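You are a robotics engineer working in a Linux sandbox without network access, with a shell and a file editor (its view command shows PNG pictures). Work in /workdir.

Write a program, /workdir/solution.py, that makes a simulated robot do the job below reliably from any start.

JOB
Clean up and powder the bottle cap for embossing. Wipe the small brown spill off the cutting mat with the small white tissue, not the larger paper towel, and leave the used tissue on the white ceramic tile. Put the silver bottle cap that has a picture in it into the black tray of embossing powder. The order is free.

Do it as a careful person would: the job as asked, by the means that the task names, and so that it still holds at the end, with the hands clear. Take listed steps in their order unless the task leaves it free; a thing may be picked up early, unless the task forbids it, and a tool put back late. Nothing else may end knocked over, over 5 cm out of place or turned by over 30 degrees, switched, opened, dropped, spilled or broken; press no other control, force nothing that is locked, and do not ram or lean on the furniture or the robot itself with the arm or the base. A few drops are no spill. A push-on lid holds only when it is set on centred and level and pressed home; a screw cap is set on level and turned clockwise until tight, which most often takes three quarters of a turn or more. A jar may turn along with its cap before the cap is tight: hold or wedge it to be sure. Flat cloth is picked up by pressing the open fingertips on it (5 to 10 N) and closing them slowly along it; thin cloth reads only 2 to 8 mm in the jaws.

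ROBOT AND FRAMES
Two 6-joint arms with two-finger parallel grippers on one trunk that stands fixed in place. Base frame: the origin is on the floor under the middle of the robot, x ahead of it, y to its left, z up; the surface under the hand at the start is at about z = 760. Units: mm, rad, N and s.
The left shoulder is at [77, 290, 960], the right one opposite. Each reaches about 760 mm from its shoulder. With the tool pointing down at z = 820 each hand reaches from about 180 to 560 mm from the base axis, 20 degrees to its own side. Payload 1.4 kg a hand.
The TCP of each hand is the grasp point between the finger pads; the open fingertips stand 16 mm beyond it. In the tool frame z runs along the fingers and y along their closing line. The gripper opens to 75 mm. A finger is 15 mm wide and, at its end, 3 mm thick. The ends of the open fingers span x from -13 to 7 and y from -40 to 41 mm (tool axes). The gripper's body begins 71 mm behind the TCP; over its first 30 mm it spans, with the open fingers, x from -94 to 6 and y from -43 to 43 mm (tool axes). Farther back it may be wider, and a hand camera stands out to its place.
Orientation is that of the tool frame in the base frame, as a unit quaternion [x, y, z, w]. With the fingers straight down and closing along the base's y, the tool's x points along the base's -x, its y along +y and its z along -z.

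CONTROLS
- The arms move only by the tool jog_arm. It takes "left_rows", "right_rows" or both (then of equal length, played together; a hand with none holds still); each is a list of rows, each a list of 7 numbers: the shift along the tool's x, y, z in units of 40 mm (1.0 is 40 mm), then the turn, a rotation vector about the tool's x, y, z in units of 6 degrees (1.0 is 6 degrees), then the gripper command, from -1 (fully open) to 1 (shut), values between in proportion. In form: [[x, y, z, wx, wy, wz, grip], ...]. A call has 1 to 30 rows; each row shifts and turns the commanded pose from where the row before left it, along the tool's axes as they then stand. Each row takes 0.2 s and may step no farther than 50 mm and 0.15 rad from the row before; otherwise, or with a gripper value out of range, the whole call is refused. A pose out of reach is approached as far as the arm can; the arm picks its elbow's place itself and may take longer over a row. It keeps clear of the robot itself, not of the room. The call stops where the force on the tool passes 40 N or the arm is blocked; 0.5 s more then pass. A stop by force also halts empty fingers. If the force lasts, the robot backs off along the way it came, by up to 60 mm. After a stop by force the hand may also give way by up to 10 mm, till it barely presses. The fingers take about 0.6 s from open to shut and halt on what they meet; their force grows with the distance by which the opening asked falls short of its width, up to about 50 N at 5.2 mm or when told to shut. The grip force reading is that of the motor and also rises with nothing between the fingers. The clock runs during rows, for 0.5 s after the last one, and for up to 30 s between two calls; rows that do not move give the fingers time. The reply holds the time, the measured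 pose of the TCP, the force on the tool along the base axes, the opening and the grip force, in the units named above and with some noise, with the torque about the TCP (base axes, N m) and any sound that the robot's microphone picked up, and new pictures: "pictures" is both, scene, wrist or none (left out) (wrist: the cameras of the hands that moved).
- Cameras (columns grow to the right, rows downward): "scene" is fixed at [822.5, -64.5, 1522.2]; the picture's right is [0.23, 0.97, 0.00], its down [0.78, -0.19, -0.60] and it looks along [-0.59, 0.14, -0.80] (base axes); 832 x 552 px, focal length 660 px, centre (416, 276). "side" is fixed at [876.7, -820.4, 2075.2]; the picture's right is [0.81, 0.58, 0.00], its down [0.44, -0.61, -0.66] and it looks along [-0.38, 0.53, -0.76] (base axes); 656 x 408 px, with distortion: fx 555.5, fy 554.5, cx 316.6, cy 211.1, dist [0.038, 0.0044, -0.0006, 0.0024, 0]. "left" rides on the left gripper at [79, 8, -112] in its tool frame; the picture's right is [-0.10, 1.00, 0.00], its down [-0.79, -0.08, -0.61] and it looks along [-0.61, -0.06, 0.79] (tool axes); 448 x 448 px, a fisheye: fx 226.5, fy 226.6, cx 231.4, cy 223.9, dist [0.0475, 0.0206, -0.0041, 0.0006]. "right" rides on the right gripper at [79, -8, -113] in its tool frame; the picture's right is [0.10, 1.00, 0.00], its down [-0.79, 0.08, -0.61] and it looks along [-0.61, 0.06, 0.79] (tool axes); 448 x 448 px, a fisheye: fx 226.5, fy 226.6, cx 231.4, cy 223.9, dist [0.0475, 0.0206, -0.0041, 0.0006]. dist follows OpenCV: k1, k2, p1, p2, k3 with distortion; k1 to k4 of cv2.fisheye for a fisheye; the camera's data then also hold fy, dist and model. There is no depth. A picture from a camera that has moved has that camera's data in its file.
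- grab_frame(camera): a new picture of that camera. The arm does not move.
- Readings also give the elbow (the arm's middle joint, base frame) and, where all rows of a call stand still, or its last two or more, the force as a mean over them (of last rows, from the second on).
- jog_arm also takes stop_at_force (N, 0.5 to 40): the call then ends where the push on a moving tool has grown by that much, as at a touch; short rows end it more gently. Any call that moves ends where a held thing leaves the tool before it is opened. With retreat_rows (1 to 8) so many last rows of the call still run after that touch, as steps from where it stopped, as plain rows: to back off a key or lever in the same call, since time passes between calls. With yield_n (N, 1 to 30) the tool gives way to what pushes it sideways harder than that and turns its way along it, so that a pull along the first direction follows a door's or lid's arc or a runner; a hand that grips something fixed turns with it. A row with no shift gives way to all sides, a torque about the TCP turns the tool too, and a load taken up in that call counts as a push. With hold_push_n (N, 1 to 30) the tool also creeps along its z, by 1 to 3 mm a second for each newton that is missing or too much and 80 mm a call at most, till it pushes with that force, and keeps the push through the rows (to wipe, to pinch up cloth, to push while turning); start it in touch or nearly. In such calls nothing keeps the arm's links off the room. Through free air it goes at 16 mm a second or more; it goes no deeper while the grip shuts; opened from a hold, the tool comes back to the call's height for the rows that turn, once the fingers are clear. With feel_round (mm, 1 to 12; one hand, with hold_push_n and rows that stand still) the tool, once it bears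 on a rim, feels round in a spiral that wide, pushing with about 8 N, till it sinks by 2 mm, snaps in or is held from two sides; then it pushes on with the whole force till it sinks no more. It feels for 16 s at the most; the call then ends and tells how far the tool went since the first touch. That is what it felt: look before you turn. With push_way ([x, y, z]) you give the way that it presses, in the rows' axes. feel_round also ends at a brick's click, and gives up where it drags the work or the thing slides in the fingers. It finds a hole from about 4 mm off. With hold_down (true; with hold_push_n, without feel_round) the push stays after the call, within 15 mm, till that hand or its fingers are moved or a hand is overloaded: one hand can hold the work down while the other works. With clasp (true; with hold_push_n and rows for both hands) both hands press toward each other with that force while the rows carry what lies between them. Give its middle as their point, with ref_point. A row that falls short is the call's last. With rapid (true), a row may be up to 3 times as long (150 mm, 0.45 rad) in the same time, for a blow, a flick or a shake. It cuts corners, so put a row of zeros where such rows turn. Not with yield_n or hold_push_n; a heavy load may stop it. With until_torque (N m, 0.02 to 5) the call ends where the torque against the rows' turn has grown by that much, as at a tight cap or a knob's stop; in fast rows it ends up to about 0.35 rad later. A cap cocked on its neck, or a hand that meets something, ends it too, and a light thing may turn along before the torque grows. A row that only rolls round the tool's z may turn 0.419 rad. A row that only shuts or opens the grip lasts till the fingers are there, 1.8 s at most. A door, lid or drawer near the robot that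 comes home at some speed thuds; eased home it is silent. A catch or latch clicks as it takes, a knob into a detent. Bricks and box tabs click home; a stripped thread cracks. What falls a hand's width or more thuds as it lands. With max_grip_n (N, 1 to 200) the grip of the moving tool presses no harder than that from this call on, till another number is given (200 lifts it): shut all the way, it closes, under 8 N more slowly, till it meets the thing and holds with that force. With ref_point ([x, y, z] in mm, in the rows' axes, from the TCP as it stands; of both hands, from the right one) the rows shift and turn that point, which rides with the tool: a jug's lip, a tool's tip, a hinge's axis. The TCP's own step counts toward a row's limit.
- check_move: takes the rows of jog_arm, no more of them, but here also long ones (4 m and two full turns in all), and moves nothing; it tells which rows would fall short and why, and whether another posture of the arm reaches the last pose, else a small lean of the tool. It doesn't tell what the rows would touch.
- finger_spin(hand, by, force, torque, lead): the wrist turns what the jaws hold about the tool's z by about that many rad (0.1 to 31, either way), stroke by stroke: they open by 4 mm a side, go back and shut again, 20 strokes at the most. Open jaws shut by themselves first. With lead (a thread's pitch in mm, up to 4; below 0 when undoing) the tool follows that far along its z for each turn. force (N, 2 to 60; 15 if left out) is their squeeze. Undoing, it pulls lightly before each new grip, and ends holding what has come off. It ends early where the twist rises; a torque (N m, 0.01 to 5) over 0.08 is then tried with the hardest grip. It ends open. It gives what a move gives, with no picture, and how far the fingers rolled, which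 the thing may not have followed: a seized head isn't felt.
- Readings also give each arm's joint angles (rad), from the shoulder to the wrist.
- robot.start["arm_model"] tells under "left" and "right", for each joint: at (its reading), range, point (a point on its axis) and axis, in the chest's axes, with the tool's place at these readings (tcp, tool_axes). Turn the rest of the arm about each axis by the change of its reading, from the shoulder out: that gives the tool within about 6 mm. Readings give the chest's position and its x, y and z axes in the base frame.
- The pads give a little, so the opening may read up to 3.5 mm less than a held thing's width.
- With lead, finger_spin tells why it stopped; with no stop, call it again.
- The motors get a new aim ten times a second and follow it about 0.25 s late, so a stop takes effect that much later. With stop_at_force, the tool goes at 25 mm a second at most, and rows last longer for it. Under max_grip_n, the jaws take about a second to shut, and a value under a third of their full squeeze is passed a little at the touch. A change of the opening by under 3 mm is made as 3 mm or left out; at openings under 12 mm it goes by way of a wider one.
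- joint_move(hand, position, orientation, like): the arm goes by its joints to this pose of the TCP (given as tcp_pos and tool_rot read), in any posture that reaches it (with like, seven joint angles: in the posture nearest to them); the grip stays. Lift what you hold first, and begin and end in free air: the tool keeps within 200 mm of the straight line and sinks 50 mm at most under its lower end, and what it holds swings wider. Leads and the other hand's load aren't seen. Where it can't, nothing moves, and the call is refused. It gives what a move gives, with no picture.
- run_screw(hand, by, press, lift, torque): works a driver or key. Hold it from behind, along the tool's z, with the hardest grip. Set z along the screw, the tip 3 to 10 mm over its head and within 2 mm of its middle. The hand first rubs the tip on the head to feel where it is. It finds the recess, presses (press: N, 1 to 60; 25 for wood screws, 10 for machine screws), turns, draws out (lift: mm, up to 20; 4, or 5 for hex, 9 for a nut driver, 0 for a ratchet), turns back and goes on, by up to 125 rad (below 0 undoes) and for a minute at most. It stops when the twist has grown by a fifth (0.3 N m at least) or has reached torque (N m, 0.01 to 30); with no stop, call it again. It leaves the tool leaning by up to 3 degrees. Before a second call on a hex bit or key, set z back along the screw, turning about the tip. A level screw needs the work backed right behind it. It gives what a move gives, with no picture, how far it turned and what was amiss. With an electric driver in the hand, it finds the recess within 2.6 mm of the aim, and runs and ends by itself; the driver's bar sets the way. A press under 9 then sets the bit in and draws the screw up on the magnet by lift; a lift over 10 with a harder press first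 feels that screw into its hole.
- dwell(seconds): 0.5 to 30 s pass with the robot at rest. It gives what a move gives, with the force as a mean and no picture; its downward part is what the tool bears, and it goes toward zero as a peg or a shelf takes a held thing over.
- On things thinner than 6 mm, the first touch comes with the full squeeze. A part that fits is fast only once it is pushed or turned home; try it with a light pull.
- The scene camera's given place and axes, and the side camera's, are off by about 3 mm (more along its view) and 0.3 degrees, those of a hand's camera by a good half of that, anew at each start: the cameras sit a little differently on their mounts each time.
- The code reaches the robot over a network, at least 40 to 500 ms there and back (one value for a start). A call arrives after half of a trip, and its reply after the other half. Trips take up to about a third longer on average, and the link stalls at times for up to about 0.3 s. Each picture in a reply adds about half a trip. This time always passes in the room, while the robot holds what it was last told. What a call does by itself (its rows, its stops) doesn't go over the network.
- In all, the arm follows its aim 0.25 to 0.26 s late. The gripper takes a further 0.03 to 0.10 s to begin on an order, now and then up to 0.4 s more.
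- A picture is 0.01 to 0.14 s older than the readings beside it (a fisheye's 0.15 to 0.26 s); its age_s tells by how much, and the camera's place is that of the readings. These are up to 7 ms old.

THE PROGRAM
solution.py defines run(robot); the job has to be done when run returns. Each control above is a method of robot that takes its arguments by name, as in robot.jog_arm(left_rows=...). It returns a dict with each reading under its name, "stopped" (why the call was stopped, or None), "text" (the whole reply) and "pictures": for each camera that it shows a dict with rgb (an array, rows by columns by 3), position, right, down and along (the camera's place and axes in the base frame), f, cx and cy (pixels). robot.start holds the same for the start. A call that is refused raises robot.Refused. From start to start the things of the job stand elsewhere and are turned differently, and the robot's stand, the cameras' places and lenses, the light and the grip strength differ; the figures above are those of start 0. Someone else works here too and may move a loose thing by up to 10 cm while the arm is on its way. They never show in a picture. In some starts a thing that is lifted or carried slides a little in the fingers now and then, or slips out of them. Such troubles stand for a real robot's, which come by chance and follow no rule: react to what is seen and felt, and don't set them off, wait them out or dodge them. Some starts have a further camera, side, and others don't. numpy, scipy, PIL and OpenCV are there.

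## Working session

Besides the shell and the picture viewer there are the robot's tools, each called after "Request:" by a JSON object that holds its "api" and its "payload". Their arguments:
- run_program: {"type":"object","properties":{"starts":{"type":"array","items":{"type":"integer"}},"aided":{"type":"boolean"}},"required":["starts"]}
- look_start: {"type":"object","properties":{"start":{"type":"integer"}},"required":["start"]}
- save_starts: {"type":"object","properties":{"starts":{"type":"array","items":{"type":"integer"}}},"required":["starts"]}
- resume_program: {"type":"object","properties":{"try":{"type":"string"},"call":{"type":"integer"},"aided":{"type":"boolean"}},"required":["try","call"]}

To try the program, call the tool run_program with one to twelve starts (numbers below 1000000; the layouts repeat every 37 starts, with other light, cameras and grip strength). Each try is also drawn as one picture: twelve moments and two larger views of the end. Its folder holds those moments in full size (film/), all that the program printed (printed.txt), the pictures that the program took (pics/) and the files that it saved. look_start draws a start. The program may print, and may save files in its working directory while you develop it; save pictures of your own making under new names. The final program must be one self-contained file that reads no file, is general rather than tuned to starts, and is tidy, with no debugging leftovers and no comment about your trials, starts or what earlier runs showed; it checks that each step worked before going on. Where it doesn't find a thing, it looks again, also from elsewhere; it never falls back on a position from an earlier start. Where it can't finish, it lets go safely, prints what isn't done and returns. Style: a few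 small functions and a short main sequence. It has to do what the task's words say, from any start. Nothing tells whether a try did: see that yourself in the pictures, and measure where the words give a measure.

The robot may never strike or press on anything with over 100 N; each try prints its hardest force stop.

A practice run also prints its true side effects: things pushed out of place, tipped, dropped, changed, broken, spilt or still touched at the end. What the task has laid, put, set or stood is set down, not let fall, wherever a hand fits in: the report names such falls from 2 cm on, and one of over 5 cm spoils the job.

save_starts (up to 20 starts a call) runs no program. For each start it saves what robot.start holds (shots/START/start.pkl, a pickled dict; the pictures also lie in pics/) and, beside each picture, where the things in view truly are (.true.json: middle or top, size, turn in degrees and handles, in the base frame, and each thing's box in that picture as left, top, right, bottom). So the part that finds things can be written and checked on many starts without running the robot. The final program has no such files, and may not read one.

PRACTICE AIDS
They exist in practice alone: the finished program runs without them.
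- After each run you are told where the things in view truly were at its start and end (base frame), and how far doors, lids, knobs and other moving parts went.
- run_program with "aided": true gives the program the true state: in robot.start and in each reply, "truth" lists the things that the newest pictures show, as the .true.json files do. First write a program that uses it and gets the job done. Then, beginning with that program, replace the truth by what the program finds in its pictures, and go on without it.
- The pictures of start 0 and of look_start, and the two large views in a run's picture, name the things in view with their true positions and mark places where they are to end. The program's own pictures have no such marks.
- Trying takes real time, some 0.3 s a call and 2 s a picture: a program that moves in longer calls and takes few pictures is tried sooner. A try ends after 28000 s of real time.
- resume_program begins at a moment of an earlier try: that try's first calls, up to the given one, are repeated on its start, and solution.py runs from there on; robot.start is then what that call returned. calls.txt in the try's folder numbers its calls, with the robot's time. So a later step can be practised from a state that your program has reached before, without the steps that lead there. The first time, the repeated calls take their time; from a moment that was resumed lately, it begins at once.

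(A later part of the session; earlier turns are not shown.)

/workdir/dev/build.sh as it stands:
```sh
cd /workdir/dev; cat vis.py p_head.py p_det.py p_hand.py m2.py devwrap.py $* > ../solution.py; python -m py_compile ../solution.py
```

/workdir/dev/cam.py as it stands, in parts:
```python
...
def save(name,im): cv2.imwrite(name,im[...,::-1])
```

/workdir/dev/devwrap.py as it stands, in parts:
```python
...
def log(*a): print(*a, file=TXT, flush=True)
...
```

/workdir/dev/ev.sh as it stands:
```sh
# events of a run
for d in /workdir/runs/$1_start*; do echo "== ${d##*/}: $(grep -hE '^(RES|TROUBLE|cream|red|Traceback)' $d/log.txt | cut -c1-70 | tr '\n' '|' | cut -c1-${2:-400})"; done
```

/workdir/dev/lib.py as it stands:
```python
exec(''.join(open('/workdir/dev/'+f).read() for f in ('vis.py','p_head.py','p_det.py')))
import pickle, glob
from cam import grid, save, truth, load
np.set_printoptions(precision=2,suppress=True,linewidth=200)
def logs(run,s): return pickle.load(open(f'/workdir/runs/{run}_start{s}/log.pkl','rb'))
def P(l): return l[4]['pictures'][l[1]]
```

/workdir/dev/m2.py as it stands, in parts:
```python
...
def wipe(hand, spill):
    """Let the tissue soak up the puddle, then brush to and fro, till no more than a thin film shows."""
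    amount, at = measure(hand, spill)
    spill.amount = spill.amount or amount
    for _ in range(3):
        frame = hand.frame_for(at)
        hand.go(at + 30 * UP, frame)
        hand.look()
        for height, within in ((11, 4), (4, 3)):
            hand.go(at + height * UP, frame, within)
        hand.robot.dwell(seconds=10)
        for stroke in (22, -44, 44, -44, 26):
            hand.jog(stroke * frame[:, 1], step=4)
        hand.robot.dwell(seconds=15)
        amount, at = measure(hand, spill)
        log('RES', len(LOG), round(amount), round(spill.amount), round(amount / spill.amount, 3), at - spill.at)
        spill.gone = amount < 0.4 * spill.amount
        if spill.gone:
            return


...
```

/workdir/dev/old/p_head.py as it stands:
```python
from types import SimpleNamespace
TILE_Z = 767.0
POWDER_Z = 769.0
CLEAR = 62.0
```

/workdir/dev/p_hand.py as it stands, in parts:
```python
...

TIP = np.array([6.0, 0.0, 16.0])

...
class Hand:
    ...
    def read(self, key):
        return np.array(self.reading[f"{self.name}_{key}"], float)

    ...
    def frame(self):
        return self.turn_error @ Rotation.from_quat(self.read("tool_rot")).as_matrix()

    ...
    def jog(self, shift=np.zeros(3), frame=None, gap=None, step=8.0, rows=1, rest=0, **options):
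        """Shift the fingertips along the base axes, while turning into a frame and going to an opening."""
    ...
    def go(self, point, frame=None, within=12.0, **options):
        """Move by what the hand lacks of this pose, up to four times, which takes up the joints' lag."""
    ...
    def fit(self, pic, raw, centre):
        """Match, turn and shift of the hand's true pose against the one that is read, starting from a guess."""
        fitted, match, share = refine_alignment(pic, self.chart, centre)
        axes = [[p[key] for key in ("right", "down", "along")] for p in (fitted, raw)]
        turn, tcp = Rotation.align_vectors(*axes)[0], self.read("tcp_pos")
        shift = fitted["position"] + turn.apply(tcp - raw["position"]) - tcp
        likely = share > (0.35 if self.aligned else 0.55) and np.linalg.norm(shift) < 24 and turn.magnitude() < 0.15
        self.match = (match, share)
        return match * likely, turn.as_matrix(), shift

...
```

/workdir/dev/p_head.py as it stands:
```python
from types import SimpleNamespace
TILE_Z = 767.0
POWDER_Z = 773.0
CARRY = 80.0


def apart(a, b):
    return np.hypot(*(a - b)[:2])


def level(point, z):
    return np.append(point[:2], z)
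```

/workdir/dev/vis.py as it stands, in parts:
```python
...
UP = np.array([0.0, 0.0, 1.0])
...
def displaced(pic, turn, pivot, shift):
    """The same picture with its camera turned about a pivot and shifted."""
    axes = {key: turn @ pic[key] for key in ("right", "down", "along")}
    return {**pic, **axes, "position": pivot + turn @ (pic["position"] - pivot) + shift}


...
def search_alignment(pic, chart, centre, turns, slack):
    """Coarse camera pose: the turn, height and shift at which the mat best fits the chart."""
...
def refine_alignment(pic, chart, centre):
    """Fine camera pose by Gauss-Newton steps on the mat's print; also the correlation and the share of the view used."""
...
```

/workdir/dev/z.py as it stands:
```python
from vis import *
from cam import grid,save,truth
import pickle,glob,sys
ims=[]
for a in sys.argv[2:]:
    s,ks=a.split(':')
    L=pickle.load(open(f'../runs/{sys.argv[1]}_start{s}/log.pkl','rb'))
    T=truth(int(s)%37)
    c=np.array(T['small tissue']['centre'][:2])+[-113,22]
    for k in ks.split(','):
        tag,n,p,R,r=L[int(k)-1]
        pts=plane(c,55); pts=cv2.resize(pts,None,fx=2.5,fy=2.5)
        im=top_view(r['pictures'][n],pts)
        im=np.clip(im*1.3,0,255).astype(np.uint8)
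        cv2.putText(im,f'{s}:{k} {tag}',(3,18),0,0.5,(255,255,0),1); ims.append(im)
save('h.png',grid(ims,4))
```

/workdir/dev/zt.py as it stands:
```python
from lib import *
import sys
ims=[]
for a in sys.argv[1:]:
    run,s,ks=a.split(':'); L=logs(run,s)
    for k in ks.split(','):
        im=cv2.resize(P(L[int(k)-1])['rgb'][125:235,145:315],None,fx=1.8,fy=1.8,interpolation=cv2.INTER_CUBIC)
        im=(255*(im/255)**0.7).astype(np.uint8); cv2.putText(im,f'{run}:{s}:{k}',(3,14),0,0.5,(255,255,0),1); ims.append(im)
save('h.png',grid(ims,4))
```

```bash
cd /workdir/dev; sh ev.sh 027; grep -hE "^#" ../runs/027_start17/log.txt | cut -c1-150 | head -12
```

```text
== 027_start17: RES 10 164 648 0.252 [7.3 7.7 0. ]|RES along5 11 171|RES along9 12 192|RES along13 13 190|RES rising 14 227|RES ramp 15 222|
== 027_start28: RES 10 160 680 0.235 [ 6.3  3.8 -0. ]|RES along5 11 181|RES along9 12 180|RES along13 13 178|RES rising 14 212|RES ramp 15 206|
#2  r locate              look at [437.8 -85.9 884.5] [34.1 17.6 -1.4] match 0.88 0.71 err [ 9.  -1.8 -1.4] [-2.7  1.7  3.3]
#3  r pick/locate         look at [ 538.8 -103.9  884.9] [22.5 21.4 -0.3] match 0.92 0.64 err [ 4.9 -3.1 -2.2] [-2.3  1.   3.4]
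#4  r pick                look at [565.7 -87.6 823.5] [23.2 21.2 -0.1] match 0.90 0.64 err [ 4.5 -2.5 -2.3] [-2.4  1.   3.5]
#5  r pick                look at [568.2 -84.1 799.4] [23.2 21.5 -0.2] match 0.90 0.64 err [ 5.1 -1.   0. ] [-2.5  0.7  3.6]
#6  r pick                look at [562.7 -87.1 764.6] [22.7 22.3  0.2] match 0.89 0.56 err [ 3.5 -0.4 -0.5] [-2.8  0.9  3.6]
#7  r pick                look at [551.3 -90.7 829.5] [22.6 18.6  0.1] match 0.89 0.56 err [ 3.5 -0.4 -0.5] [-2.8  0.9  3.6]
#8  r wipe/measure        look at [482.  -57.2 848. ] [29.9 20.6  0.3] match 0.90 0.71 err [ 6.1 -3.1 -2.3] [-2.5  0.7  3.4]
#9  r wipe                look at [454.4 -66.3 793.4] [30.7 20.3 -0.1] match 0.84 0.72 err [ 6.5 -3.4 -2.2] [-2.5  0.8  3.4]
#10 r wipe/measure        look at [478.  -47.6 858.4] [31.  21.6  0. ] match 0.90 0.69 err [ 5.2 -1.5 -2. ] [-2.5  0.6  3.7]
#11 r res/measure         look at [478.4 -50.4 858.3] [30.8 21.2  0.2] match 0.90 0.70 err [ 4.4 -1.3 -2.2] [-2.6  0.7  3.7]
#12 r res/measure         look at [481.1 -51.1 858. ] [30.7 21.6 -0.1] match 0.90 0.69 err [ 5.3 -1.7 -2.3] [-2.5  0.5  3.6]
#13 r res/measure         look at [479.2 -53.6 849.9] [30.3 19.8  0.3] match 0.90 0.72 err [ 6.4 -3.3 -1.8] [-2.3  0.6  3.5]
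```

```bash
cd /workdir/dev; python z.py 027 17:10,11,12,14 28:10,11,13,15; python - <<'E'
from PIL import Image
from lib import *
a=np.array(Image.open('h.png').convert('RGB')); a=cv2.resize(a,None,fx=0.75,fy=0.75)
b=np.hstack([cv2.resize(P(logs('027',s)[0])['rgb'],(a.shape[1]//2,276)) for s in (17,28)])
save('h.png',np.vstack([a[:,:b.shape[1]],b]))
E
```

```text
(no output)
```

View /workdir/dev/h.png

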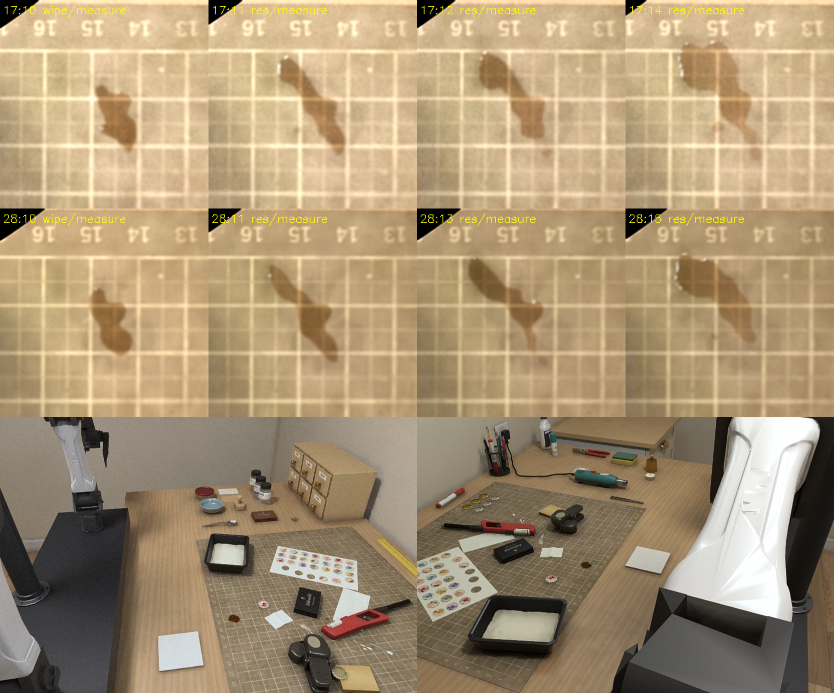

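```bash
cd /workdir/dev; cat > grips.py <<'E'
import re,glob,sys,numpy as np
np.set_printoptions(precision=1,suppress=True)
for d in sorted(sum([glob.glob(f'../runs/{r}_*') for r in sys.argv[1:]],[])):
    L=open(d+'/log.txt').read().split('\n'); name=None
    for i,l in enumerate(L):
        if l.startswith('PLAN'): name=l.split()[1:4]
        if l.startswith('target') and name[0]=='cap':
            t=np.array(re.findall(r'-?[\d.]+',l),float)
            def get(l):
                m=re.search(r'at \[(.*?)\] \[(.*?)\]',l); return np.array(m[1].split(),float),np.array(m[2].split(),float)
            j=i-1
            while 'press' not in L[j] or L[j].startswith('#'): j-=1
            n=1+('press' in L[j-1])
            p0,a=get(L[j]); p1,_=get(L[i-1]) if L[i-1].startswith('#') else (p0,0); p2,_=get(L[i+1]); out=np.array([np.cos(np.radians(a[0])),np.sin(np.radians(a[0])),0]); side=np.array([-out[1],out[0],0])
            print(d[8:],*name[1:],'lean',a[1],'n',n,'z',p0[2],'pressed %.1f realigned %.1f closed %.1f side %.1f'%((p0-t)@out,(p1-t)@out,(p2-p1+p0-t)@out,(p0-t)@side),'Fz',re.search(r'F \[(.*?)\]',L[j])[1].split()[2],L[i+2].split('gap')[1][:12])
E
python grips.py 026
```

```text
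026_start1 left 0 lean 21.4 n 2 z 762.2 pressed -2.5 realigned -2.4 closed -1.0 side -0.0 Fz 5.  32.4 6.2 
026_start10 right 0 lean 21.3 n 2 z 764.8 pressed -1.9 realigned -1.3 closed -0.5 side 1.4 Fz 8.7  31.6 2.5 
026_start11 left 0 lean 20.9 n 2 z 764.9 pressed -1.3 realigned -1.4 closed -0.5 side 0.8 Fz 9.6  31.6 5.7 
026_start12 left 0 lean 21.0 n 2 z 763.2 pressed -1.6 realigned -1.0 closed 0.3 side -0.3 Fz 8.1  32.0 2.7 
026_start13 left 0 lean 26.5 n 2 z 762.5 pressed -1.8 realigned -1.3 closed -0.7 side -0.3 Fz 5.6  31.8 3.3 
026_start16 right 0 lean 40.8 n 2 z 763.7 pressed -2.2 realigned -1.9 closed -2.2 side 1.2 Fz 3.9  32.5 6.5 
026_start16 left 0 lean 20.7 n 1 z 761.8 pressed -1.7 realigned -1.6 closed -1.1 side 0.8 Fz 1.9  32.2 6.0 
026_start4 right 0 lean 38.5 n 1 z 764.8 pressed -0.4 realigned 0.6 closed 2.6 side -0.9 Fz 4.6  28.4 6.0 
026_start6 right 0 lean 24.0 n 2 z 761.5 pressed -1.9 realigned -1.6 closed -1.2 side 0.8 Fz 4.7  31.5 6.7 
026_start6 left 0 lean 21.1 n 2 z 761.2 pressed -2.5 realigned -2.2 closed -0.5 side 0.0 Fz 6.  32.0 5.4 
026_start7 left 0 lean 31.8 n 2 z 762.3 pressed -1.6 realigned -2.0 closed -1.3 side -0.2 Fz 5.9  31.7 6.5 
026_start8 left 0 lean 20.9 n 2 z 760.6 pressed -2.4 realigned -2.4 closed -0.6 side 0.2 Fz 7.5  31.9 6.2 
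026_start9 right 0 lean 20.4 n 1 z 764.9 pressed -1.2 realigned -0.8 closed 3.6 side -0.2 Fz 6.6  0.0 34.4 
026_start9 right 0 lean 21.0 n 2 z 765.4 pressed -1.3 realigned -1.3 closed 0.3 side 0.2 Fz 9.9  31.5 4.8 
```

```bash
cd /workdir/dev; cat > tlock.py <<'E'
from lib import *
import sys,os
rng=np.random.default_rng(0)
for d in sorted(sum([glob.glob(f'../runs/{r}_*') for r in sys.argv[1:]],[])):
    run,s=os.path.basename(d).split('_start'); L=logs(run,s); chart=P(L[0]); out=[]
    if (run,s)==('026','17'): continue
    ks=[k for k,l in enumerate(L) if l[2] is not None and (l[0].endswith('pick') and 815<l[2][2]<828 or 'locate' in l[0] and l[2][0]>400)]
    for k in ks[:6]:
        l=L[k]; pic=P(l); tcp=l[2]-l[3]@[6,0,16]
        raw=displaced(pic,Rotation.from_rotvec(rng.normal(0,2.5,3),degrees=True).as_matrix(),tcp,rng.normal(0,[6,7,4]))
        tip=l[2]; centre=np.append(((raw['position']+tip)/2)[:2],762.)
        f,m,sh=refine_alignment(search_alignment(raw,chart,centre,(-6,-3,0,3,6),25),chart,centre)
        out.append(f"{l[1][0]}{l[0][-6:-2]} {m:.2f}/{sh:.2f}/{np.linalg.norm(f['position']-pic['position']):.0f}")
    print(s,*out,sep=' | ',flush=True)
E
time python tlock.py 026
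```

```text
1 | rloca 0.94/0.74/1 | rloca 0.95/0.58/0 | rp/pi 0.93/0.62/0 | rp/pi 0.78/0.62/1 | lloca 0.28/0.38/67 | lloca 0.90/0.69/0
10 | rloca 0.80/0.67/1 | rloca 0.89/0.64/0 | rp/pi 0.89/0.67/0 | lloca 0.53/0.34/16 | r/vie 0.87/0.69/1 | rloca 0.85/0.68/0
11 | rloca 0.84/0.66/2 | rloca 0.95/0.44/0 | rp/pi 0.93/0.50/0 | lloca 0.26/0.32/55 | lloca 0.82/0.58/2 | la/pi 0.86/0.69/0
12 | rloca 0.82/0.68/0 | rloca 0.90/0.63/0 | rp/pi 0.89/0.65/0 | lloca 0.24/0.44/22 | lloca 0.82/0.60/1 | la/pi 0.84/0.59/0
13 | rloca 0.84/0.65/1 | rloca 0.96/0.63/0 | rp/pi 0.95/0.66/0 | lloca 0.18/0.47/74 | rloca 0.88/0.71/0 | la/pi 0.89/0.70/0
16 | rloca 0.82/0.68/2 | rloca 0.95/0.60/0 | rp/pi 0.93/0.65/0 | lloca 0.61/0.38/34 | rloca 0.84/0.52/1 | ra/pi 0.80/0.63/0
4 | rloca 0.83/0.73/2 | rloca 0.95/0.70/0 | rp/pi 0.95/0.64/0 | lloca 0.68/0.38/10 | rloca 0.83/0.58/0 | ra/pi 0.74/0.55/0
6 | rloca 0.82/0.65/1 | rloca 0.87/0.61/1 | rp/pi 0.83/0.58/0 | lloca 0.28/0.31/85 | rloca 0.77/0.59/1 | ra/pi 0.72/0.55/0
7 | rloca 0.81/0.69/0 | rloca 0.90/0.61/0 | rp/pi 0.89/0.60/0 | r/vie 0.89/0.68/0 | lloca 0.19/0.47/60 | rloca 0.84/0.64/1
8 | rloca 0.89/0.76/1 | rloca 0.91/0.60/0 | rp/pi 0.89/0.62/0 | lloca 0.41/0.32/68 | lloca 0.91/0.53/0 | la/pi 0.87/0.64/0
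9 | rloca 0.89/0.68/3 | rloca 0.86/0.64/0 | rp/pi 0.86/0.70/0 | lloca 0.34/0.34/72 | rloca 0.90/0.64/0 | ra/pi 0.78/0.65/0
real	2m52.412s
user	3m0.231s
sys	0m3.619s
```

```bash
cd /workdir/dev; python - <<'E'
s=open('p_hand.py').read()
s=s.replace("likely = share > (0.35 if self.aligned else 0.55) and","likely = match + share > 1.17 and")
s=s.replace("TIP = np.array([6.0, 0.0, 16.0])","TIP = np.array([5.0, 0.0, 16.0])")
open('p_hand.py','w').write(s)
s=open('m2.py').read()
s=s.replace('''        for height, within in ((11, 4), (4, 3)):
            hand.go(at + height * UP, frame, within)
        hand.robot.dwell(seconds=10)
        for stroke in (22, -44, 44, -44, 26):
            hand.jog(stroke * frame[:, 1], step=4)
''','''        for height, within in ((12, 4), (5, 3)):
            hand.go(at + height * UP, frame, within)
        hand.robot.dwell(seconds=10)
        for aside in (25, -25, 25, -25, 0):
            hand.go(at + aside * frame[:, 1] + 5 * UP, frame, 6, step=4)
''')
open('m2.py','w').write(s)
E
sh build.sh; python zt.py 026:9:20,21,25,26
```

```text
(no output)
```

View /workdir/dev/h.png

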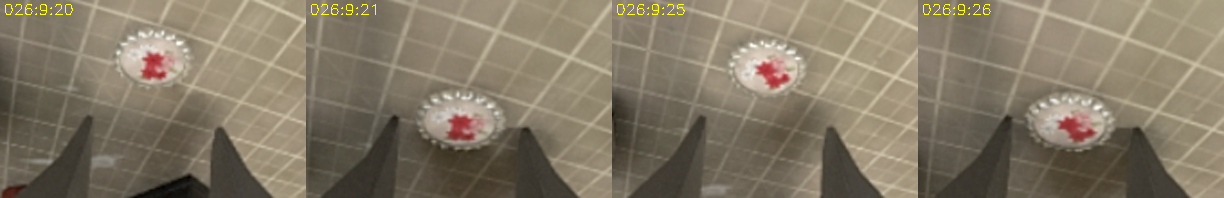

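Request:
{"api": "run_program", "payload": {"starts": [15,20,21,22,23,24,26,27,29,31,32,33]}}

```text
start 15: the program ran to its end; ended at 293 s after 133 calls; force stops 0; side effects: none; picture: runs/028_start15/film.png
truly, at the start (base frame, mm): small tissue middle [565.0, -89.0, 763.0], its own corners [[529.0, -79.0, 762.0], [546.0, -121.0, 762.0], [601.0, -99.0, 762.0], [585.0, -57.0, 762.0]], 100% lying open; ceramic tile top [300.0, -150.0, 767.0], turned -93.0 degrees; picture bottle cap middle [469.0, 56.0, 764.0], turned 60.0 degrees; powder tray middle [493.0, 248.0, 783.0], turned 153.0 degrees; ceramic tile middle [300.0, -150.0, 763.0], turned -90.0 degrees; circle punch middle [583.0, -243.0, 787.0], turned 78.0 degrees; punch lever middle [588.0, -272.0, 797.0], turned to -0.0 degrees (shut 0.0, open 14.0); teaspoon middle [502.0, 420.0, 768.0], turned 0.0 degrees; ink pad lid middle [662.0, -48.0, 775.0], turned 59.0 degrees; embossing ink pad middle [662.0, -48.0, 768.0], turned 59.0 degrees; tweezers middle [478.0, -458.0, 764.0], turned 0.0 degrees; tweezers leaf middle [480.0, -464.0, 764.0], turned to -0.0 degrees (shut 0.0, open 5.0)
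truly, at the end (base frame, mm): small tissue middle [304.0, -147.0, 768.0], its own corners [[287.0, -147.0, 772.0], [302.0, -167.0, 767.0], [326.0, -151.0, 767.0], [313.0, -127.0, 767.0]], 43% lying open; ceramic tile top [300.0, -150.0, 767.0], turned -93.0 degrees; picture bottle cap middle [492.0, 252.0, 774.0], turned 85.0 degrees; powder tray middle [493.0, 248.0, 783.0], turned 153.0 degrees
truly, parts that move: punch lever turns from 0 (shut) to 14 (open) degrees: -0 at the start, -0 to -0 on the way, -0 at the end; tweezers leaf turns from 0 (shut) to 5 (open) degrees: -0 at the start, -0 to -0 on the way, -0 at the end; heat tool switch slides from 0 (shut) to 12 (open) mm: 0 at the start, 0 to 0 on the way, 0 at the end; lighter safety switch slides from 0 (shut) to 5 (open) mm: 0 at the start, 0 to 0 on the way, 0 at the end; lighter trigger slides from 0 (shut) to 8 (open) mm: -0 at the start, -0 to -0 on the way, -0 at the end

start 20: the program ran to its end; ended at 261 s after 127 calls; force stops 0; side effects: none; picture: runs/028_start20/film.png
truly, at the start (base frame, mm): small tissue middle [615.0, -89.0, 763.0], its own corners [[579.0, -79.0, 762.0], [596.0, -121.0, 762.0], [651.0, -99.0, 762.0], [635.0, -57.0, 762.0]], 100% lying open; ceramic tile top [350.0, -150.0, 767.0], turned -93.0 degrees; picture bottle cap middle [588.0, 39.0, 764.0], turned 96.0 degrees; powder tray middle [529.0, 246.0, 783.0], turned 50.0 degrees; ceramic tile middle [350.0, -150.0, 763.0], turned -90.0 degrees; punch lever middle [638.0, -272.0, 797.0], turned to -0.0 degrees (shut 0.0, open 14.0); circle punch middle [633.0, -243.0, 787.0], turned 78.0 degrees; tweezers middle [528.0, -458.0, 764.0], turned 0.0 degrees
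truly, at the end (base frame, mm): small tissue middle [348.0, -155.0, 770.0], its own corners [[333.0, -165.0, 767.0], [331.0, -165.0, 767.0], [367.0, -145.0, 773.0], [356.0, -141.0, 767.0]], 18% lying open; ceramic tile top [350.0, -150.0, 767.0], turned -93.0 degrees; picture bottle cap middle [522.0, 250.0, 774.0], turned 118.0 degrees; powder tray middle [529.0, 246.0, 783.0], turned 50.0 degrees
truly, parts that move: punch lever turns from 0 (shut) to 14 (open) degrees: -0 at the start, -0 to -0 on the way, -0 at the end; tweezers leaf turns from 0 (shut) to 5 (open) degrees: -0 at the start, -0 to -0 on the way, -0 at the end; heat tool switch slides from 0 (shut) to 12 (open) mm: 0 at the start, 0 to 0 on the way, 0 at the end; lighter safety switch slides from 0 (shut) to 5 (open) mm: 0 at the start, 0 to 0 on the way, 0 at the end

start 21: the program ran to its end; ended at 437 s after 204 calls; force stops 0; side effects: none; picture: runs/028_start21/film.png
truly, at the start (base frame, mm): small tissue middle [565.0, -89.0, 763.0], its own corners [[529.0, -79.0, 762.0], [546.0, -121.0, 762.0], [601.0, -99.0, 762.0], [585.0, -57.0, 762.0]], 100% lying open; ceramic tile top [300.0, -150.0, 767.0], turned -93.0 degrees; picture bottle cap middle [569.0, 36.0, 764.0], turned -94.0 degrees; powder tray middle [498.0, 207.0, 783.0], turned -25.0 degrees; ceramic tile middle [300.0, -150.0, 763.0], turned -90.0 degrees; circle punch middle [583.0, -243.0, 787.0], turned 78.0 degrees; punch lever middle [588.0, -272.0, 797.0], turned to -0.0 degrees (shut 0.0, open 14.0); ink pad lid middle [662.0, -48.0, 775.0], turned 59.0 degrees; embossing ink pad middle [662.0, -48.0, 768.0], turned 59.0 degrees; blank bottle cap middle [637.0, -272.0, 776.0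], turned -90.0 degrees; teaspoon middle [502.0, 420.0, 768.0], turned 0.0 degrees; tweezers middle [478.0, -458.0, 764.0], turned 0.0 degrees
truly, at the end (base frame, mm): small tissue middle [305.0, -149.0, 769.0], its own corners [[288.0, -166.0, 767.0], [298.0, -160.0, 773.0], [327.0, -138.0, 767.0], [314.0, -138.0, 767.0]], 23% lying open; ceramic tile top [300.0, -150.0, 767.0], turned -93.0 degrees; picture bottle cap middle [469.0, 110.0, 764.0], turned -108.0 degrees; powder tray middle [498.0, 207.0, 783.0], turned -25.0 degrees
truly, parts that move: punch lever turns from 0 (shut) to 14 (open) degrees: -0 at the start, -0 to -0 on the way, -0 at the end; tweezers leaf turns from 0 (shut) to 5 (open) degrees: -0 at the start, -0 to -0 on the way, -0 at the end; heat tool switch slides from 0 (shut) to 12 (open) mm: 0 at the start, 0 to 0 on the way, 0 at the end; lighter safety switch slides from 0 (shut) to 5 (open) mm: 0 at the start, 0 to 0 on the way, 0 at the end; lighter trigger slides from 0 (shut) to 8 (open) mm: -0 at the start, -0 to -0 on the way, -0 at the end
Trying again: the cap is not in the fingers
Trying again: the cap is no longer where it was
Trying again: the cap is no longer where it was
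Trying again: the cap is no longer where it was
Trying again: the cap is no longer where it was
Trying again: the cap is no longer where it was
Not done: the cap is not in the tray.

start 22: the program ran to its end; ended at 454 s after 253 calls; force stops 0; side effects: none; picture: runs/028_start22/film.png
truly, at the start (base frame, mm): small tissue middle [565.0, -139.0, 763.0], its own corners [[529.0, -129.0, 762.0], [546.0, -171.0, 762.0], [601.0, -149.0, 762.0], [585.0, -107.0, 762.0]], 100% lying open; ceramic tile top [300.0, -200.0, 767.0], turned -93.0 degrees; picture bottle cap middle [544.0, -73.0, 764.0], turned -123.0 degrees; powder tray middle [510.0, 82.0, 783.0], turned -90.0 degrees; ceramic tile middle [300.0, -200.0, 763.0], turned -90.0 degrees; circle punch middle [583.0, -293.0, 787.0], turned 78.0 degrees; punch lever middle [588.0, -322.0, 797.0], turned to -0.0 degrees (shut 0.0, open 14.0); ink pad lid middle [662.0, -98.0, 775.0], turned 59.0 degrees; blank bottle cap middle [637.0, -322.0, 776.0], turned -90.0 degrees; embossing ink pad middle [662.0, -98.0, 768.0], turned 59.0 degrees
truly, at the end (base frame, mm): small tissue middle [599.0, -271.0, 813.0], its own corners [[600.0, -276.0, 814.0], [602.0, -267.0, 812.0], [592.0, -268.0, 812.0], [600.0, -272.0, 814.0]], 11% lying open; ceramic tile top [303.0, -199.0, 767.0], turned -93.0 degrees; picture bottle cap middle [502.0, 85.0, 774.0], turned -109.0 degrees; powder tray middle [510.0, 82.0, 783.0], turned -90.0 degrees
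truly, parts that move: punch lever turns from 0 (shut) to 14 (open) degrees: -0 at the start, -0 to -0 on the way, -0 at the end; tweezers leaf turns from 0 (shut) to 5 (open) degrees: -0 at the start, -0 to -0 on the way, -0 at the end; heat tool switch slides from 0 (shut) to 12 (open) mm: 0 at the start, 0 to 0 on the way, 0 at the end; lighter safety switch slides from 0 (shut) to 5 (open) mm: 0 at the start, 0 to 0 on the way, 0 at the end; lighter trigger slides from 0 (shut) to 8 (open) mm: -0 at the start, -0 to -0 on the way, -0 at the end
Trying again: the tissue is no longer where it was
Trying again: the right arm stopped: stopped in row 3 (right hand): the arm was blocked; the commanded pose is now the measured one
Trying again: the tissue is no longer where it was
Trying again: the right hand does not get where it is sent
Trying again: the right hand does not get where it is sent
Not done: the used tissue is not on the tile.

start 23: the program ran to its end; ended at 259 s after 131 calls; force stops 0; side effects: none; picture: runs/028_start23/film.png
truly, at the start (base frame, mm): small tissue middle [565.0, -89.0, 763.0], its own corners [[529.0, -79.0, 762.0], [546.0, -121.0, 762.0], [601.0, -99.0, 762.0], [585.0, -57.0, 762.0]], 100% lying open; ceramic tile top [300.0, -150.0, 767.0], turned -93.0 degrees; picture bottle cap middle [576.0, -32.0, 764.0], turned 29.0 degrees; powder tray middle [493.0, 211.0, 783.0], turned -47.0 degrees; ceramic tile middle [300.0, -150.0, 763.0], turned -90.0 degrees; punch lever middle [588.0, -272.0, 797.0], turned to -0.0 degrees (shut 0.0, open 14.0); circle punch middle [583.0, -243.0, 787.0], turned 78.0 degrees; tweezers middle [478.0, -458.0, 764.0], turned 0.0 degrees; blank bottle cap middle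 [637.0, -272.0, 776.0], turned -90.0 degrees; tweezers leaf middle [480.0, -464.0, 764.0], turned to -0.0 degrees (shut 0.0, open 5.0); ink pad lid middle [662.0, -48.0, 775.0], turned 59.0 degrees; embossing ink pad middle [662.0, -48.0, 768.0], turned 59.0 degrees
truly, at the end (base frame, mm): small tissue middle [305.0, -149.0, 769.0], its own corners [[282.0, -156.0, 767.0], [293.0, -166.0, 767.0], [325.0, -140.0, 767.0], [314.0, -132.0, 767.0]], 24% lying open; ceramic tile top [300.0, -150.0, 767.0], turned -93.0 degrees; picture bottle cap middle [485.0, 217.0, 774.0], turned 55.0 degrees; powder tray middle [493.0, 211.0, 783.0], turned -47.0 degrees
truly, parts that move: punch lever turns from 0 (shut) to 14 (open) degrees: -0 at the start, -0 to -0 on the way, -0 at the end; tweezers leaf turns from 0 (shut) to 5 (open) degrees: -0 at the start, -0 to -0 on the way, -0 at the end; heat tool switch slides from 0 (shut) to 12 (open) mm: 0 at the start, 0 to 0 on the way, 0 at the end; lighter safety switch slides from 0 (shut) to 5 (open) mm: 0 at the start, 0 to 0 on the way, 0 at the end; lighter trigger slides from 0 (shut) to 8 (open) mm: -0 at the start, -0 to -0 on the way, -0 at the end

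start 24: the program ran to its end; ended at 254 s after 122 calls; force stops 0; side effects: none; picture: runs/028_start24/film.png
truly, at the start (base frame, mm): small tissue middle [565.0, -89.0, 763.0], its own corners [[529.0, -79.0, 762.0], [546.0, -121.0, 762.0], [601.0, -99.0, 762.0], [585.0, -57.0, 762.0]], 100% lying open; ceramic tile top [300.0, -150.0, 767.0], turned -93.0 degrees; picture bottle cap middle [465.0, 45.0, 764.0], turned -114.0 degrees; powder tray middle [482.0, 238.0, 783.0], turned 96.0 degrees; ceramic tile middle [300.0, -150.0, 763.0], turned -90.0 degrees; circle punch middle [583.0, -243.0, 787.0], turned 78.0 degrees; punch lever middle [588.0, -272.0, 797.0], turned to -0.0 degrees (shut 0.0, open 14.0); blank bottle cap middle [637.0, -272.0, 776.0], turned -90.0 degrees; teaspoon middle [502.0, 420.0, 768.0], turned 0.0 degrees; tweezers middle [478.0, -458.0, 764.0], turned 0.0 degrees; ink pad lid middle [662.0, -48.0, 775.0], turned 59.0 degrees; embossing ink pad middle [662.0, -48.0, 768.0], turned 59.0 degrees; tweezers leaf middle [480.0, -464.0, 764.0], turned to -0.0 degrees (shut 0.0, open 5.0)
truly, at the end (base frame, mm): small tissue middle [300.0, -142.0, 768.0], its own corners [[282.0, -142.0, 767.0], [288.0, -162.0, 767.0], [317.0, -139.0, 767.0], [308.0, -129.0, 767.0]], 42% lying open; ceramic tile top [300.0, -150.0, 767.0], turned -93.0 degrees; picture bottle cap middle [478.0, 240.0, 774.0], turned -83.0 degrees; powder tray middle [482.0, 238.0, 783.0], turned 96.0 degrees
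truly, parts that move: punch lever turns from 0 (shut) to 14 (open) degrees: -0 at the start, -0 to -0 on the way, -0 at the end; tweezers leaf turns from 0 (shut) to 5 (open) degrees: -0 at the start, -0 to -0 on the way, -0 at the end; heat tool switch slides from 0 (shut) to 12 (open) mm: 0 at the start, 0 to 0 on the way, 0 at the end; lighter safety switch slides from 0 (shut) to 5 (open) mm: 0 at the start, 0 to 0 on the way, 0 at the end

start 26: the program ran to its end; ended at 471 s after 231 calls; force stops 0; side effects: picture bottle cap was let fall 5 cm into its place; picture: runs/028_start26/film.png
truly, at the start (base frame, mm): small tissue middle [615.0, -139.0, 763.0], its own corners [[579.0, -129.0, 762.0], [596.0, -171.0, 762.0], [651.0, -149.0, 762.0], [635.0, -107.0, 762.0]], 100% lying open; ceramic tile top [350.0, -200.0, 767.0], turned -93.0 degrees; picture bottle cap middle [604.0, -70.0, 764.0], turned 116.0 degrees; powder tray middle [552.0, 197.0, 783.0], turned 96.0 degrees; ceramic tile middle [350.0, -200.0, 763.0], turned -90.0 degrees; circle punch middle [633.0, -293.0, 787.0], turned 78.0 degrees; punch lever middle [638.0, -322.0, 797.0], turned to -0.0 degrees (shut 0.0, open 14.0)
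truly, at the end (base frame, mm): small tissue middle [353.0, -203.0, 769.0], its own corners [[332.0, -204.0, 767.0], [341.0, -215.0, 767.0], [370.0, -200.0, 767.0], [362.0, -196.0, 767.0]], 18% lying open; ceramic tile top [350.0, -200.0, 767.0], turned -93.0 degrees; picture bottle cap middle [545.0, 198.0, 774.0], turned -174.0 degrees; powder tray middle [552.0, 197.0, 783.0], turned 96.0 degrees
truly, parts that move: punch lever turns from 0 (shut) to 14 (open) degrees: -0 at the start, -0 to -0 on the way, -0 at the end; tweezers leaf turns from 0 (shut) to 5 (open) degrees: -0 at the start, -0 to -0 on the way, -0 at the end; lighter safety switch slides from 0 (shut) to 5 (open) mm: 0 at the start, 0 to 0 on the way, 0 at the end; lighter trigger slides from 0 (shut) to 8 (open) mm: -0 at the start, -0 to -0 on the way, -0 at the end
Trying again: the cap is no longer where it was
Trying again: the cap is not in the fingers

start 27: the program ran to its end; ended at 344 s after 168 calls; force stops 0; side effects: none; picture: runs/028_start27/film.png
truly, at the start (base frame, mm): small tissue middle [615.0, -89.0, 763.0], its own corners [[579.0, -79.0, 762.0], [596.0, -121.0, 762.0], [651.0, -99.0, 762.0], [635.0, -57.0, 762.0]], 100% lying open; ceramic tile top [350.0, -150.0, 767.0], turned -93.0 degrees; picture bottle cap middle [626.0, -45.0, 764.0], turned 173.0 degrees; powder tray middle [524.0, 200.0, 783.0], turned 175.0 degrees; ceramic tile middle [350.0, -150.0, 763.0], turned -90.0 degrees; punch lever middle [638.0, -272.0, 797.0], turned to -0.0 degrees (shut 0.0, open 14.0); circle punch middle [633.0, -243.0, 787.0], turned 78.0 degrees; tweezers middle [528.0, -458.0, 764.0], turned 0.0 degrees; tweezers leaf middle [530.0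, -464.0, 764.0], turned to -0.0 degrees (shut 0.0, open 5.0)
truly, at the end (base frame, mm): small tissue middle [349.0, -152.0, 770.0], its own corners [[337.0, -158.0, 767.0], [340.0, -172.0, 767.0], [364.0, -149.0, 767.0], [354.0, -134.0, 767.0]], 23% lying open; ceramic tile top [350.0, -150.0, 767.0], turned -93.0 degrees; picture bottle cap middle [530.0, 201.0, 774.0], turned 86.0 degrees; powder tray middle [524.0, 200.0, 783.0], turned 175.0 degrees
truly, parts that move: punch lever turns from 0 (shut) to 14 (open) degrees: -0 at the start, -0 to -0 on the way, -0 at the end; tweezers leaf turns from 0 (shut) to 5 (open) degrees: -0 at the start, -0 to -0 on the way, -0 at the end; heat tool switch slides from 0 (shut) to 12 (open) mm: 0 at the start, 0 to 0 on the way, 0 at the end; lighter safety switch slides from 0 (shut) to 5 (open) mm: 0 at the start, 0 to 0 on the way, 0 at the end; lighter trigger slides from 0 (shut) to 8 (open) mm: -0 at the start, -0 to -0 on the way, -0 at the end
Trying again: the cap is not in the fingers

start 29: the program ran to its end; ended at 353 s after 151 calls; force stops 0; side effects: none; picture: runs/028_start29/film.png
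truly, at the start (base frame, mm): small tissue middle [565.0, -89.0, 763.0], its own corners [[529.0, -79.0, 762.0], [546.0, -121.0, 762.0], [601.0, -99.0, 762.0], [585.0, -57.0, 762.0]], 100% lying open; ceramic tile top [300.0, -150.0, 767.0], turned -93.0 degrees; picture bottle cap middle [568.0, -38.0, 764.0], turned 29.0 degrees; powder tray middle [476.0, 124.0, 783.0], turned 9.0 degrees; ceramic tile middle [300.0, -150.0, 763.0], turned -90.0 degrees; circle punch middle [583.0, -243.0, 787.0], turned 78.0 degrees; punch lever middle [588.0, -272.0, 797.0], turned to -0.0 degrees (shut 0.0, open 14.0); blank bottle cap middle [637.0, -272.0, 776.0], turned -90.0 degrees; ink pad lid middle [662.0, -48.0, 775.0], turned 59.0 degrees; embossing ink pad middle [662.0, -48.0, 768.0], turned 59.0 degrees; tweezers middle [478.0, -458.0, 764.0], turned 0.0 degrees; tweezers leaf middle [480.0, -464.0, 764.0], turned to -0.0 degrees (shut 0.0, open 5.0)
truly, at the end (base frame, mm): small tissue middle [298.0, -146.0, 771.0], its own corners [[289.0, -162.0, 768.0], [288.0, -164.0, 768.0], [313.0, -137.0, 771.0], [309.0, -136.0, 767.0]], 30% lying open; ceramic tile top [300.0, -150.0, 767.0], turned -93.0 degrees; picture bottle cap middle [464.0, 115.0, 774.0], turned 4.0 degrees; powder tray middle [476.0, 124.0, 783.0], turned 9.0 degrees
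truly, parts that move: punch lever turns from 0 (shut) to 14 (open) degrees: -0 at the start, -0 to -0 on the way, -0 at the end; tweezers leaf turns from 0 (shut) to 5 (open) degrees: -0 at the start, -0 to -0 on the way, -0 at the end; heat tool switch slides from 0 (shut) to 12 (open) mm: 0 at the start, 0 to 0 on the way, 0 at the end; lighter safety switch slides from 0 (shut) to 5 (open) mm: 0 at the start, 0 to 0 on the way, 0 at the end; lighter trigger slides from 0 (shut) to 8 (open) mm: -0 at the start, -0 to -0 on the way, -0 at the end
Trying again: the right arm stopped: stopped in row 9 (right hand): the held thing left the tool; the commanded pose is now the measured one

start 31: the program ran to its end; ended at 607 s after 271 calls; force stops 0; side effects: none; picture: runs/028_start31/film.png
truly, at the start (base frame, mm): small tissue middle [565.0, -89.0, 763.0], its own corners [[529.0, -79.0, 762.0], [546.0, -121.0, 762.0], [601.0, -99.0, 762.0], [585.0, -57.0, 762.0]], 100% lying open; ceramic tile top [300.0, -150.0, 767.0], turned -93.0 degrees; picture bottle cap middle [532.0, -38.0, 764.0], turned -117.0 degrees; powder tray middle [514.0, 139.0, 783.0], turned -3.0 degrees; ceramic tile middle [300.0, -150.0, 763.0], turned -90.0 degrees; punch lever middle [588.0, -272.0, 797.0], turned to -0.0 degrees (shut 0.0, open 14.0); circle punch middle [583.0, -243.0, 787.0], turned 78.0 degrees; tweezers middle [478.0, -458.0, 764.0], turned 0.0 degrees; blank bottle cap middle [637.0, -272.0, 776.0], turned -90.0 degrees; tweezers leaf middle [480.0, -464.0, 764.0], turned to -0.0 degrees (shut 0.0, open 5.0); ink pad lid middle [662.0, -48.0, 775.0], turned 59.0 degrees; embossing ink pad middle [662.0, -48.0, 768.0], turned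 59.0 degrees
truly, at the end (base frame, mm): small tissue middle [285.0, -444.0, 765.0], its own corners [[284.0, -448.0, 760.0], [265.0, -439.0, 767.0], [293.0, -423.0, 760.0], [295.0, -463.0, 762.0]], 35% lying open; ceramic tile top [300.0, -150.0, 767.0], turned -93.0 degrees; picture bottle cap middle [501.0, 146.0, 774.0], turned -98.0 degrees; powder tray middle [514.0, 139.0, 783.0], turned -3.0 degrees
truly, parts that move: punch lever turns from 0 (shut) to 14 (open) degrees: -0 at the start, -0 to -0 on the way, -0 at the end; tweezers leaf turns from 0 (shut) to 5 (open) degrees: -0 at the start, -0 to -0 on the way, -0 at the end; heat tool switch slides from 0 (shut) to 12 (open) mm: 0 at the start, 0 to 0 on the way, 0 at the end; lighter safety switch slides from 0 (shut) to 5 (open) mm: 0 at the start, 0 to 0 on the way, 0 at the end; lighter trigger slides from 0 (shut) to 8 (open) mm: -0 at the start, -0 to -0 on the way, -0 at the end
Trying again: the tissue was not found
Trying again: the tissue was not found
Trying again: the tissue was not found
Trying again: the tissue was not found
Trying again: the tissue was not found
Not done: the used tissue is not on the tile.

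start 32: the program ran to its end; ended at 690 s after 281 calls; force stops 0; side effects: wipe on the floor; picture: runs/028_start32/film.png
truly, at the start (base frame, mm): small tissue middle [565.0, -39.0, 763.0], its own corners [[529.0, -29.0, 762.0], [546.0, -71.0, 762.0], [601.0, -49.0, 762.0], [585.0, -7.0, 762.0]], 100% lying open; ceramic tile top [300.0, -100.0, 767.0], turned -93.0 degrees; picture bottle cap middle [457.0, 64.0, 764.0], turned 23.0 degrees; powder tray middle [490.0, 258.0, 783.0], turned 86.0 degrees; ceramic tile middle [300.0, -100.0, 763.0], turned -90.0 degrees; punch lever middle [588.0, -222.0, 797.0], turned to -0.0 degrees (shut 0.0, open 14.0); circle punch middle [583.0, -193.0, 787.0], turned 78.0 degrees
truly, at the end (base frame, mm): small tissue middle [46.0, -599.0, 4.0], its own corners [[49.0, -587.0, 0.0], [62.0, -606.0, 5.0], [39.0, -609.0, 3.0], [39.0, -586.0, 2.0]], 25% lying open; ceramic tile top [300.0, -100.0, 767.0], turned -93.0 degrees; picture bottle cap middle [490.0, 258.0, 774.0], turned 44.0 degrees; powder tray middle [490.0, 258.0, 783.0], turned 86.0 degrees; tea light middle [460.0, -620.0, 772.0], turned -90.0 degrees
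truly, parts that move: punch lever turns from 0 (shut) to 14 (open) degrees: -0 at the start, -0 to -0 on the way, -0 at the end; tweezers leaf turns from 0 (shut) to 5 (open) degrees: -0 at the start, -0 to -0 on the way, -0 at the end; heat tool switch slides from 0 (shut) to 12 (open) mm: 0 at the start, 0 to 0 on the way, 0 at the end; lighter safety switch slides from 0 (shut) to 5 (open) mm: 0 at the start, 0 to 0 on the way, 0 at the end; lighter trigger slides from 0 (shut) to 8 (open) mm: -0 at the start, -0 to -0 on the way, -0 at the end
Trying again: the right hand does not get where it is sent
Trying again: the tissue was not found
Trying again: the tissue was not found
Trying again: the tissue was not found
Trying again: the right hand does not get where it is sent
Not done: the used tissue is not on the tile.

start 33: the program ran to its end; ended at 317 s after 135 calls; force stops 0; side effects: none; picture: runs/028_start33/film.png
truly, at the start (base frame, mm): small tissue middle [565.0, -89.0, 763.0], its own corners [[529.0, -79.0, 762.0], [546.0, -121.0, 762.0], [601.0, -99.0, 762.0], [585.0, -57.0, 762.0]], 100% lying open; ceramic tile top [300.0, -150.0, 767.0], turned -93.0 degrees; picture bottle cap middle [480.0, 20.0, 764.0], turned -171.0 degrees; powder tray middle [493.0, 225.0, 783.0], turned -58.0 degrees; ceramic tile middle [300.0, -150.0, 763.0], turned -90.0 degrees; teaspoon middle [502.0, 420.0, 768.0], turned 0.0 degrees; ink pad lid middle [662.0, -48.0, 775.0], turned 59.0 degrees; circle punch middle [583.0, -243.0, 787.0], turned 78.0 degrees; embossing ink pad middle [662.0, -48.0, 768.0], turned 59.0 degrees; punch lever middle [588.0, -272.0, 797.0], turned to -0.0 degrees (shut 0.0, open 14.0)
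truly, at the end (base frame, mm): small tissue middle [306.0, -148.0, 768.0], its own corners [[284.0, -140.0, 767.0], [302.0, -165.0, 767.0], [321.0, -154.0, 767.0], [310.0, -127.0, 767.0]], 40% lying open; ceramic tile top [300.0, -150.0, 767.0], turned -93.0 degrees; picture bottle cap middle [489.0, 231.0, 774.0], turned -146.0 degrees; powder tray middle [493.0, 225.0, 783.0], turned -58.0 degrees
truly, parts that move: punch lever turns from 0 (shut) to 14 (open) degrees: -0 at the start, -0 to -0 on the way, -0 at the end; tweezers leaf turns from 0 (shut) to 5 (open) degrees: -0 at the start, -0 to -0 on the way, -0 at the end; heat tool switch slides from 0 (shut) to 12 (open) mm: 0 at the start, 0 to 0 on the way, 0 at the end; lighter safety switch slides from 0 (shut) to 5 (open) mm: 0 at the start, 0 to 0 on the way, 0 at the end; lighter trigger slides from 0 (shut) to 8 (open) mm: -0 at the start, -0 to -0 on the way, -0 at the end
```

```bash
sh /workdir/dev/ev.sh 028 300
```

```text
== 028_start15: cream 0 None|RES 11 217 666 0.325 [-3.   0.8  0. ]|cream 878 [6.6 5.5]|cream 877 [7.5 5.1]|red 0|red 116|
== 028_start20: cream 0 None|RES 11 101 624 0.162 [6.7 4.  0. ]|cream 304 [ 0.5 -3.4]|cream 285 [-0.6 -2.7]|red 0|red 110|
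== 028_start21: cream 0 None|RES 11 204 693 0.295 [ 0.4 -0.5  0. ]|cream 350 [6.  0.2]|cream 355 [5.6 1.1]|red 0|TROUBLE the cap is not in the fingers|red 0|TROUBLE the cap is no longer where it was|red 0|TROUBLE the cap is no longer where it was|red 0|TROUBLE the cap is no longer where it was|red 0|TROUBLE the cap
== 028_start22: cream 0 None|RES 11 143 629 0.227 [ 2.1  2.2 -0. ]|cream 178 [36.5 -1.5]|TROUBLE shed|cream 140 [36.8 -8.2]|TROUBLE shed|cream 279 [ 28.1 -13.4]|TROUBLE shed|cream 330 [34.7 -4.5]|TROUBLE shed|cream 0 None|TROUBLE the tissue is no longer where it was|cream 0 None|TROUBLE the right arm stopped: stopp
== 028_start23: cream 0 None|RES 11 153 678 0.226 [-8.7 -0.9  0. ]|cream 503 [4.2 0.4]|cream 505 [5.3 1.6]|red 0|red 106|
== 028_start24: cream 0 None|RES 11 206 696 0.297 [-4.3 -1.8 -0. ]|cream 938 [4.6 6.5]|cream 930 [3.  7.7]|red 0|red 116|
== 028_start26: cream 0 None|RES 11 153 710 0.216 [ 4.7 -0.2  0. ]|cream 334 [ 4.9 -2. ]|cream 306 [ 3.4 -2.1]|red 0|red 0|TROUBLE the cap is no longer where it was|red 0|red 0|TROUBLE the cap is not in the fingers|red 117|
== 028_start27: cream 0 None|RES 11 154 642 0.24 [ 3.4 -0.4  0. ]|cream 433 [1.  0.8]|cream 420 [ 0.7 -1.1]|red 0|TROUBLE the cap is not in the fingers|red 0|red 106|
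== 028_start29: cream 0 None|RES 11 165 710 0.232 [-0.2  0.9  0. ]|cream 610 [-2.   6.8]|cream 614 [-1.5  6.9]|red 0|TROUBLE the right arm stopped: stopped in row 9 (right hand): the held|red 0|red 108|
== 028_start31: cream 0 None|RES 11 192 714 0.269 [-0.3  3.3  0. ]|cream 737 [29. -7.]|cream 0 None|TROUBLE the tissue was not found|cream 36 [39.7  0.2]|TROUBLE the tissue was not found|cream 0 None|TROUBLE the tissue was not found|cream 0 None|TROUBLE the tissue was not found|cream 0 None|TROUBLE the tissue was n
== 028_start32: cream 0 None|RES 11 143 679 0.21 [ 7.7  2.5 -0. ]|cream 398 [29.2  0.8]|cream 0 None|TROUBLE the right hand does not get where it is sent|cream 0 None|TROUBLE the tissue was not found|cream 0 None|TROUBLE the tissue was not found|cream 0 None|TROUBLE the tissue was not found|cream 0 None|TROUBLE the
== 028_start33: cream 0 None|RES 11 205 686 0.298 [-7.8 -2.6 -0. ]|cream 862 [8.2 6.5]|cream 842 [6.7 4.2]|red 0|red 115|
```

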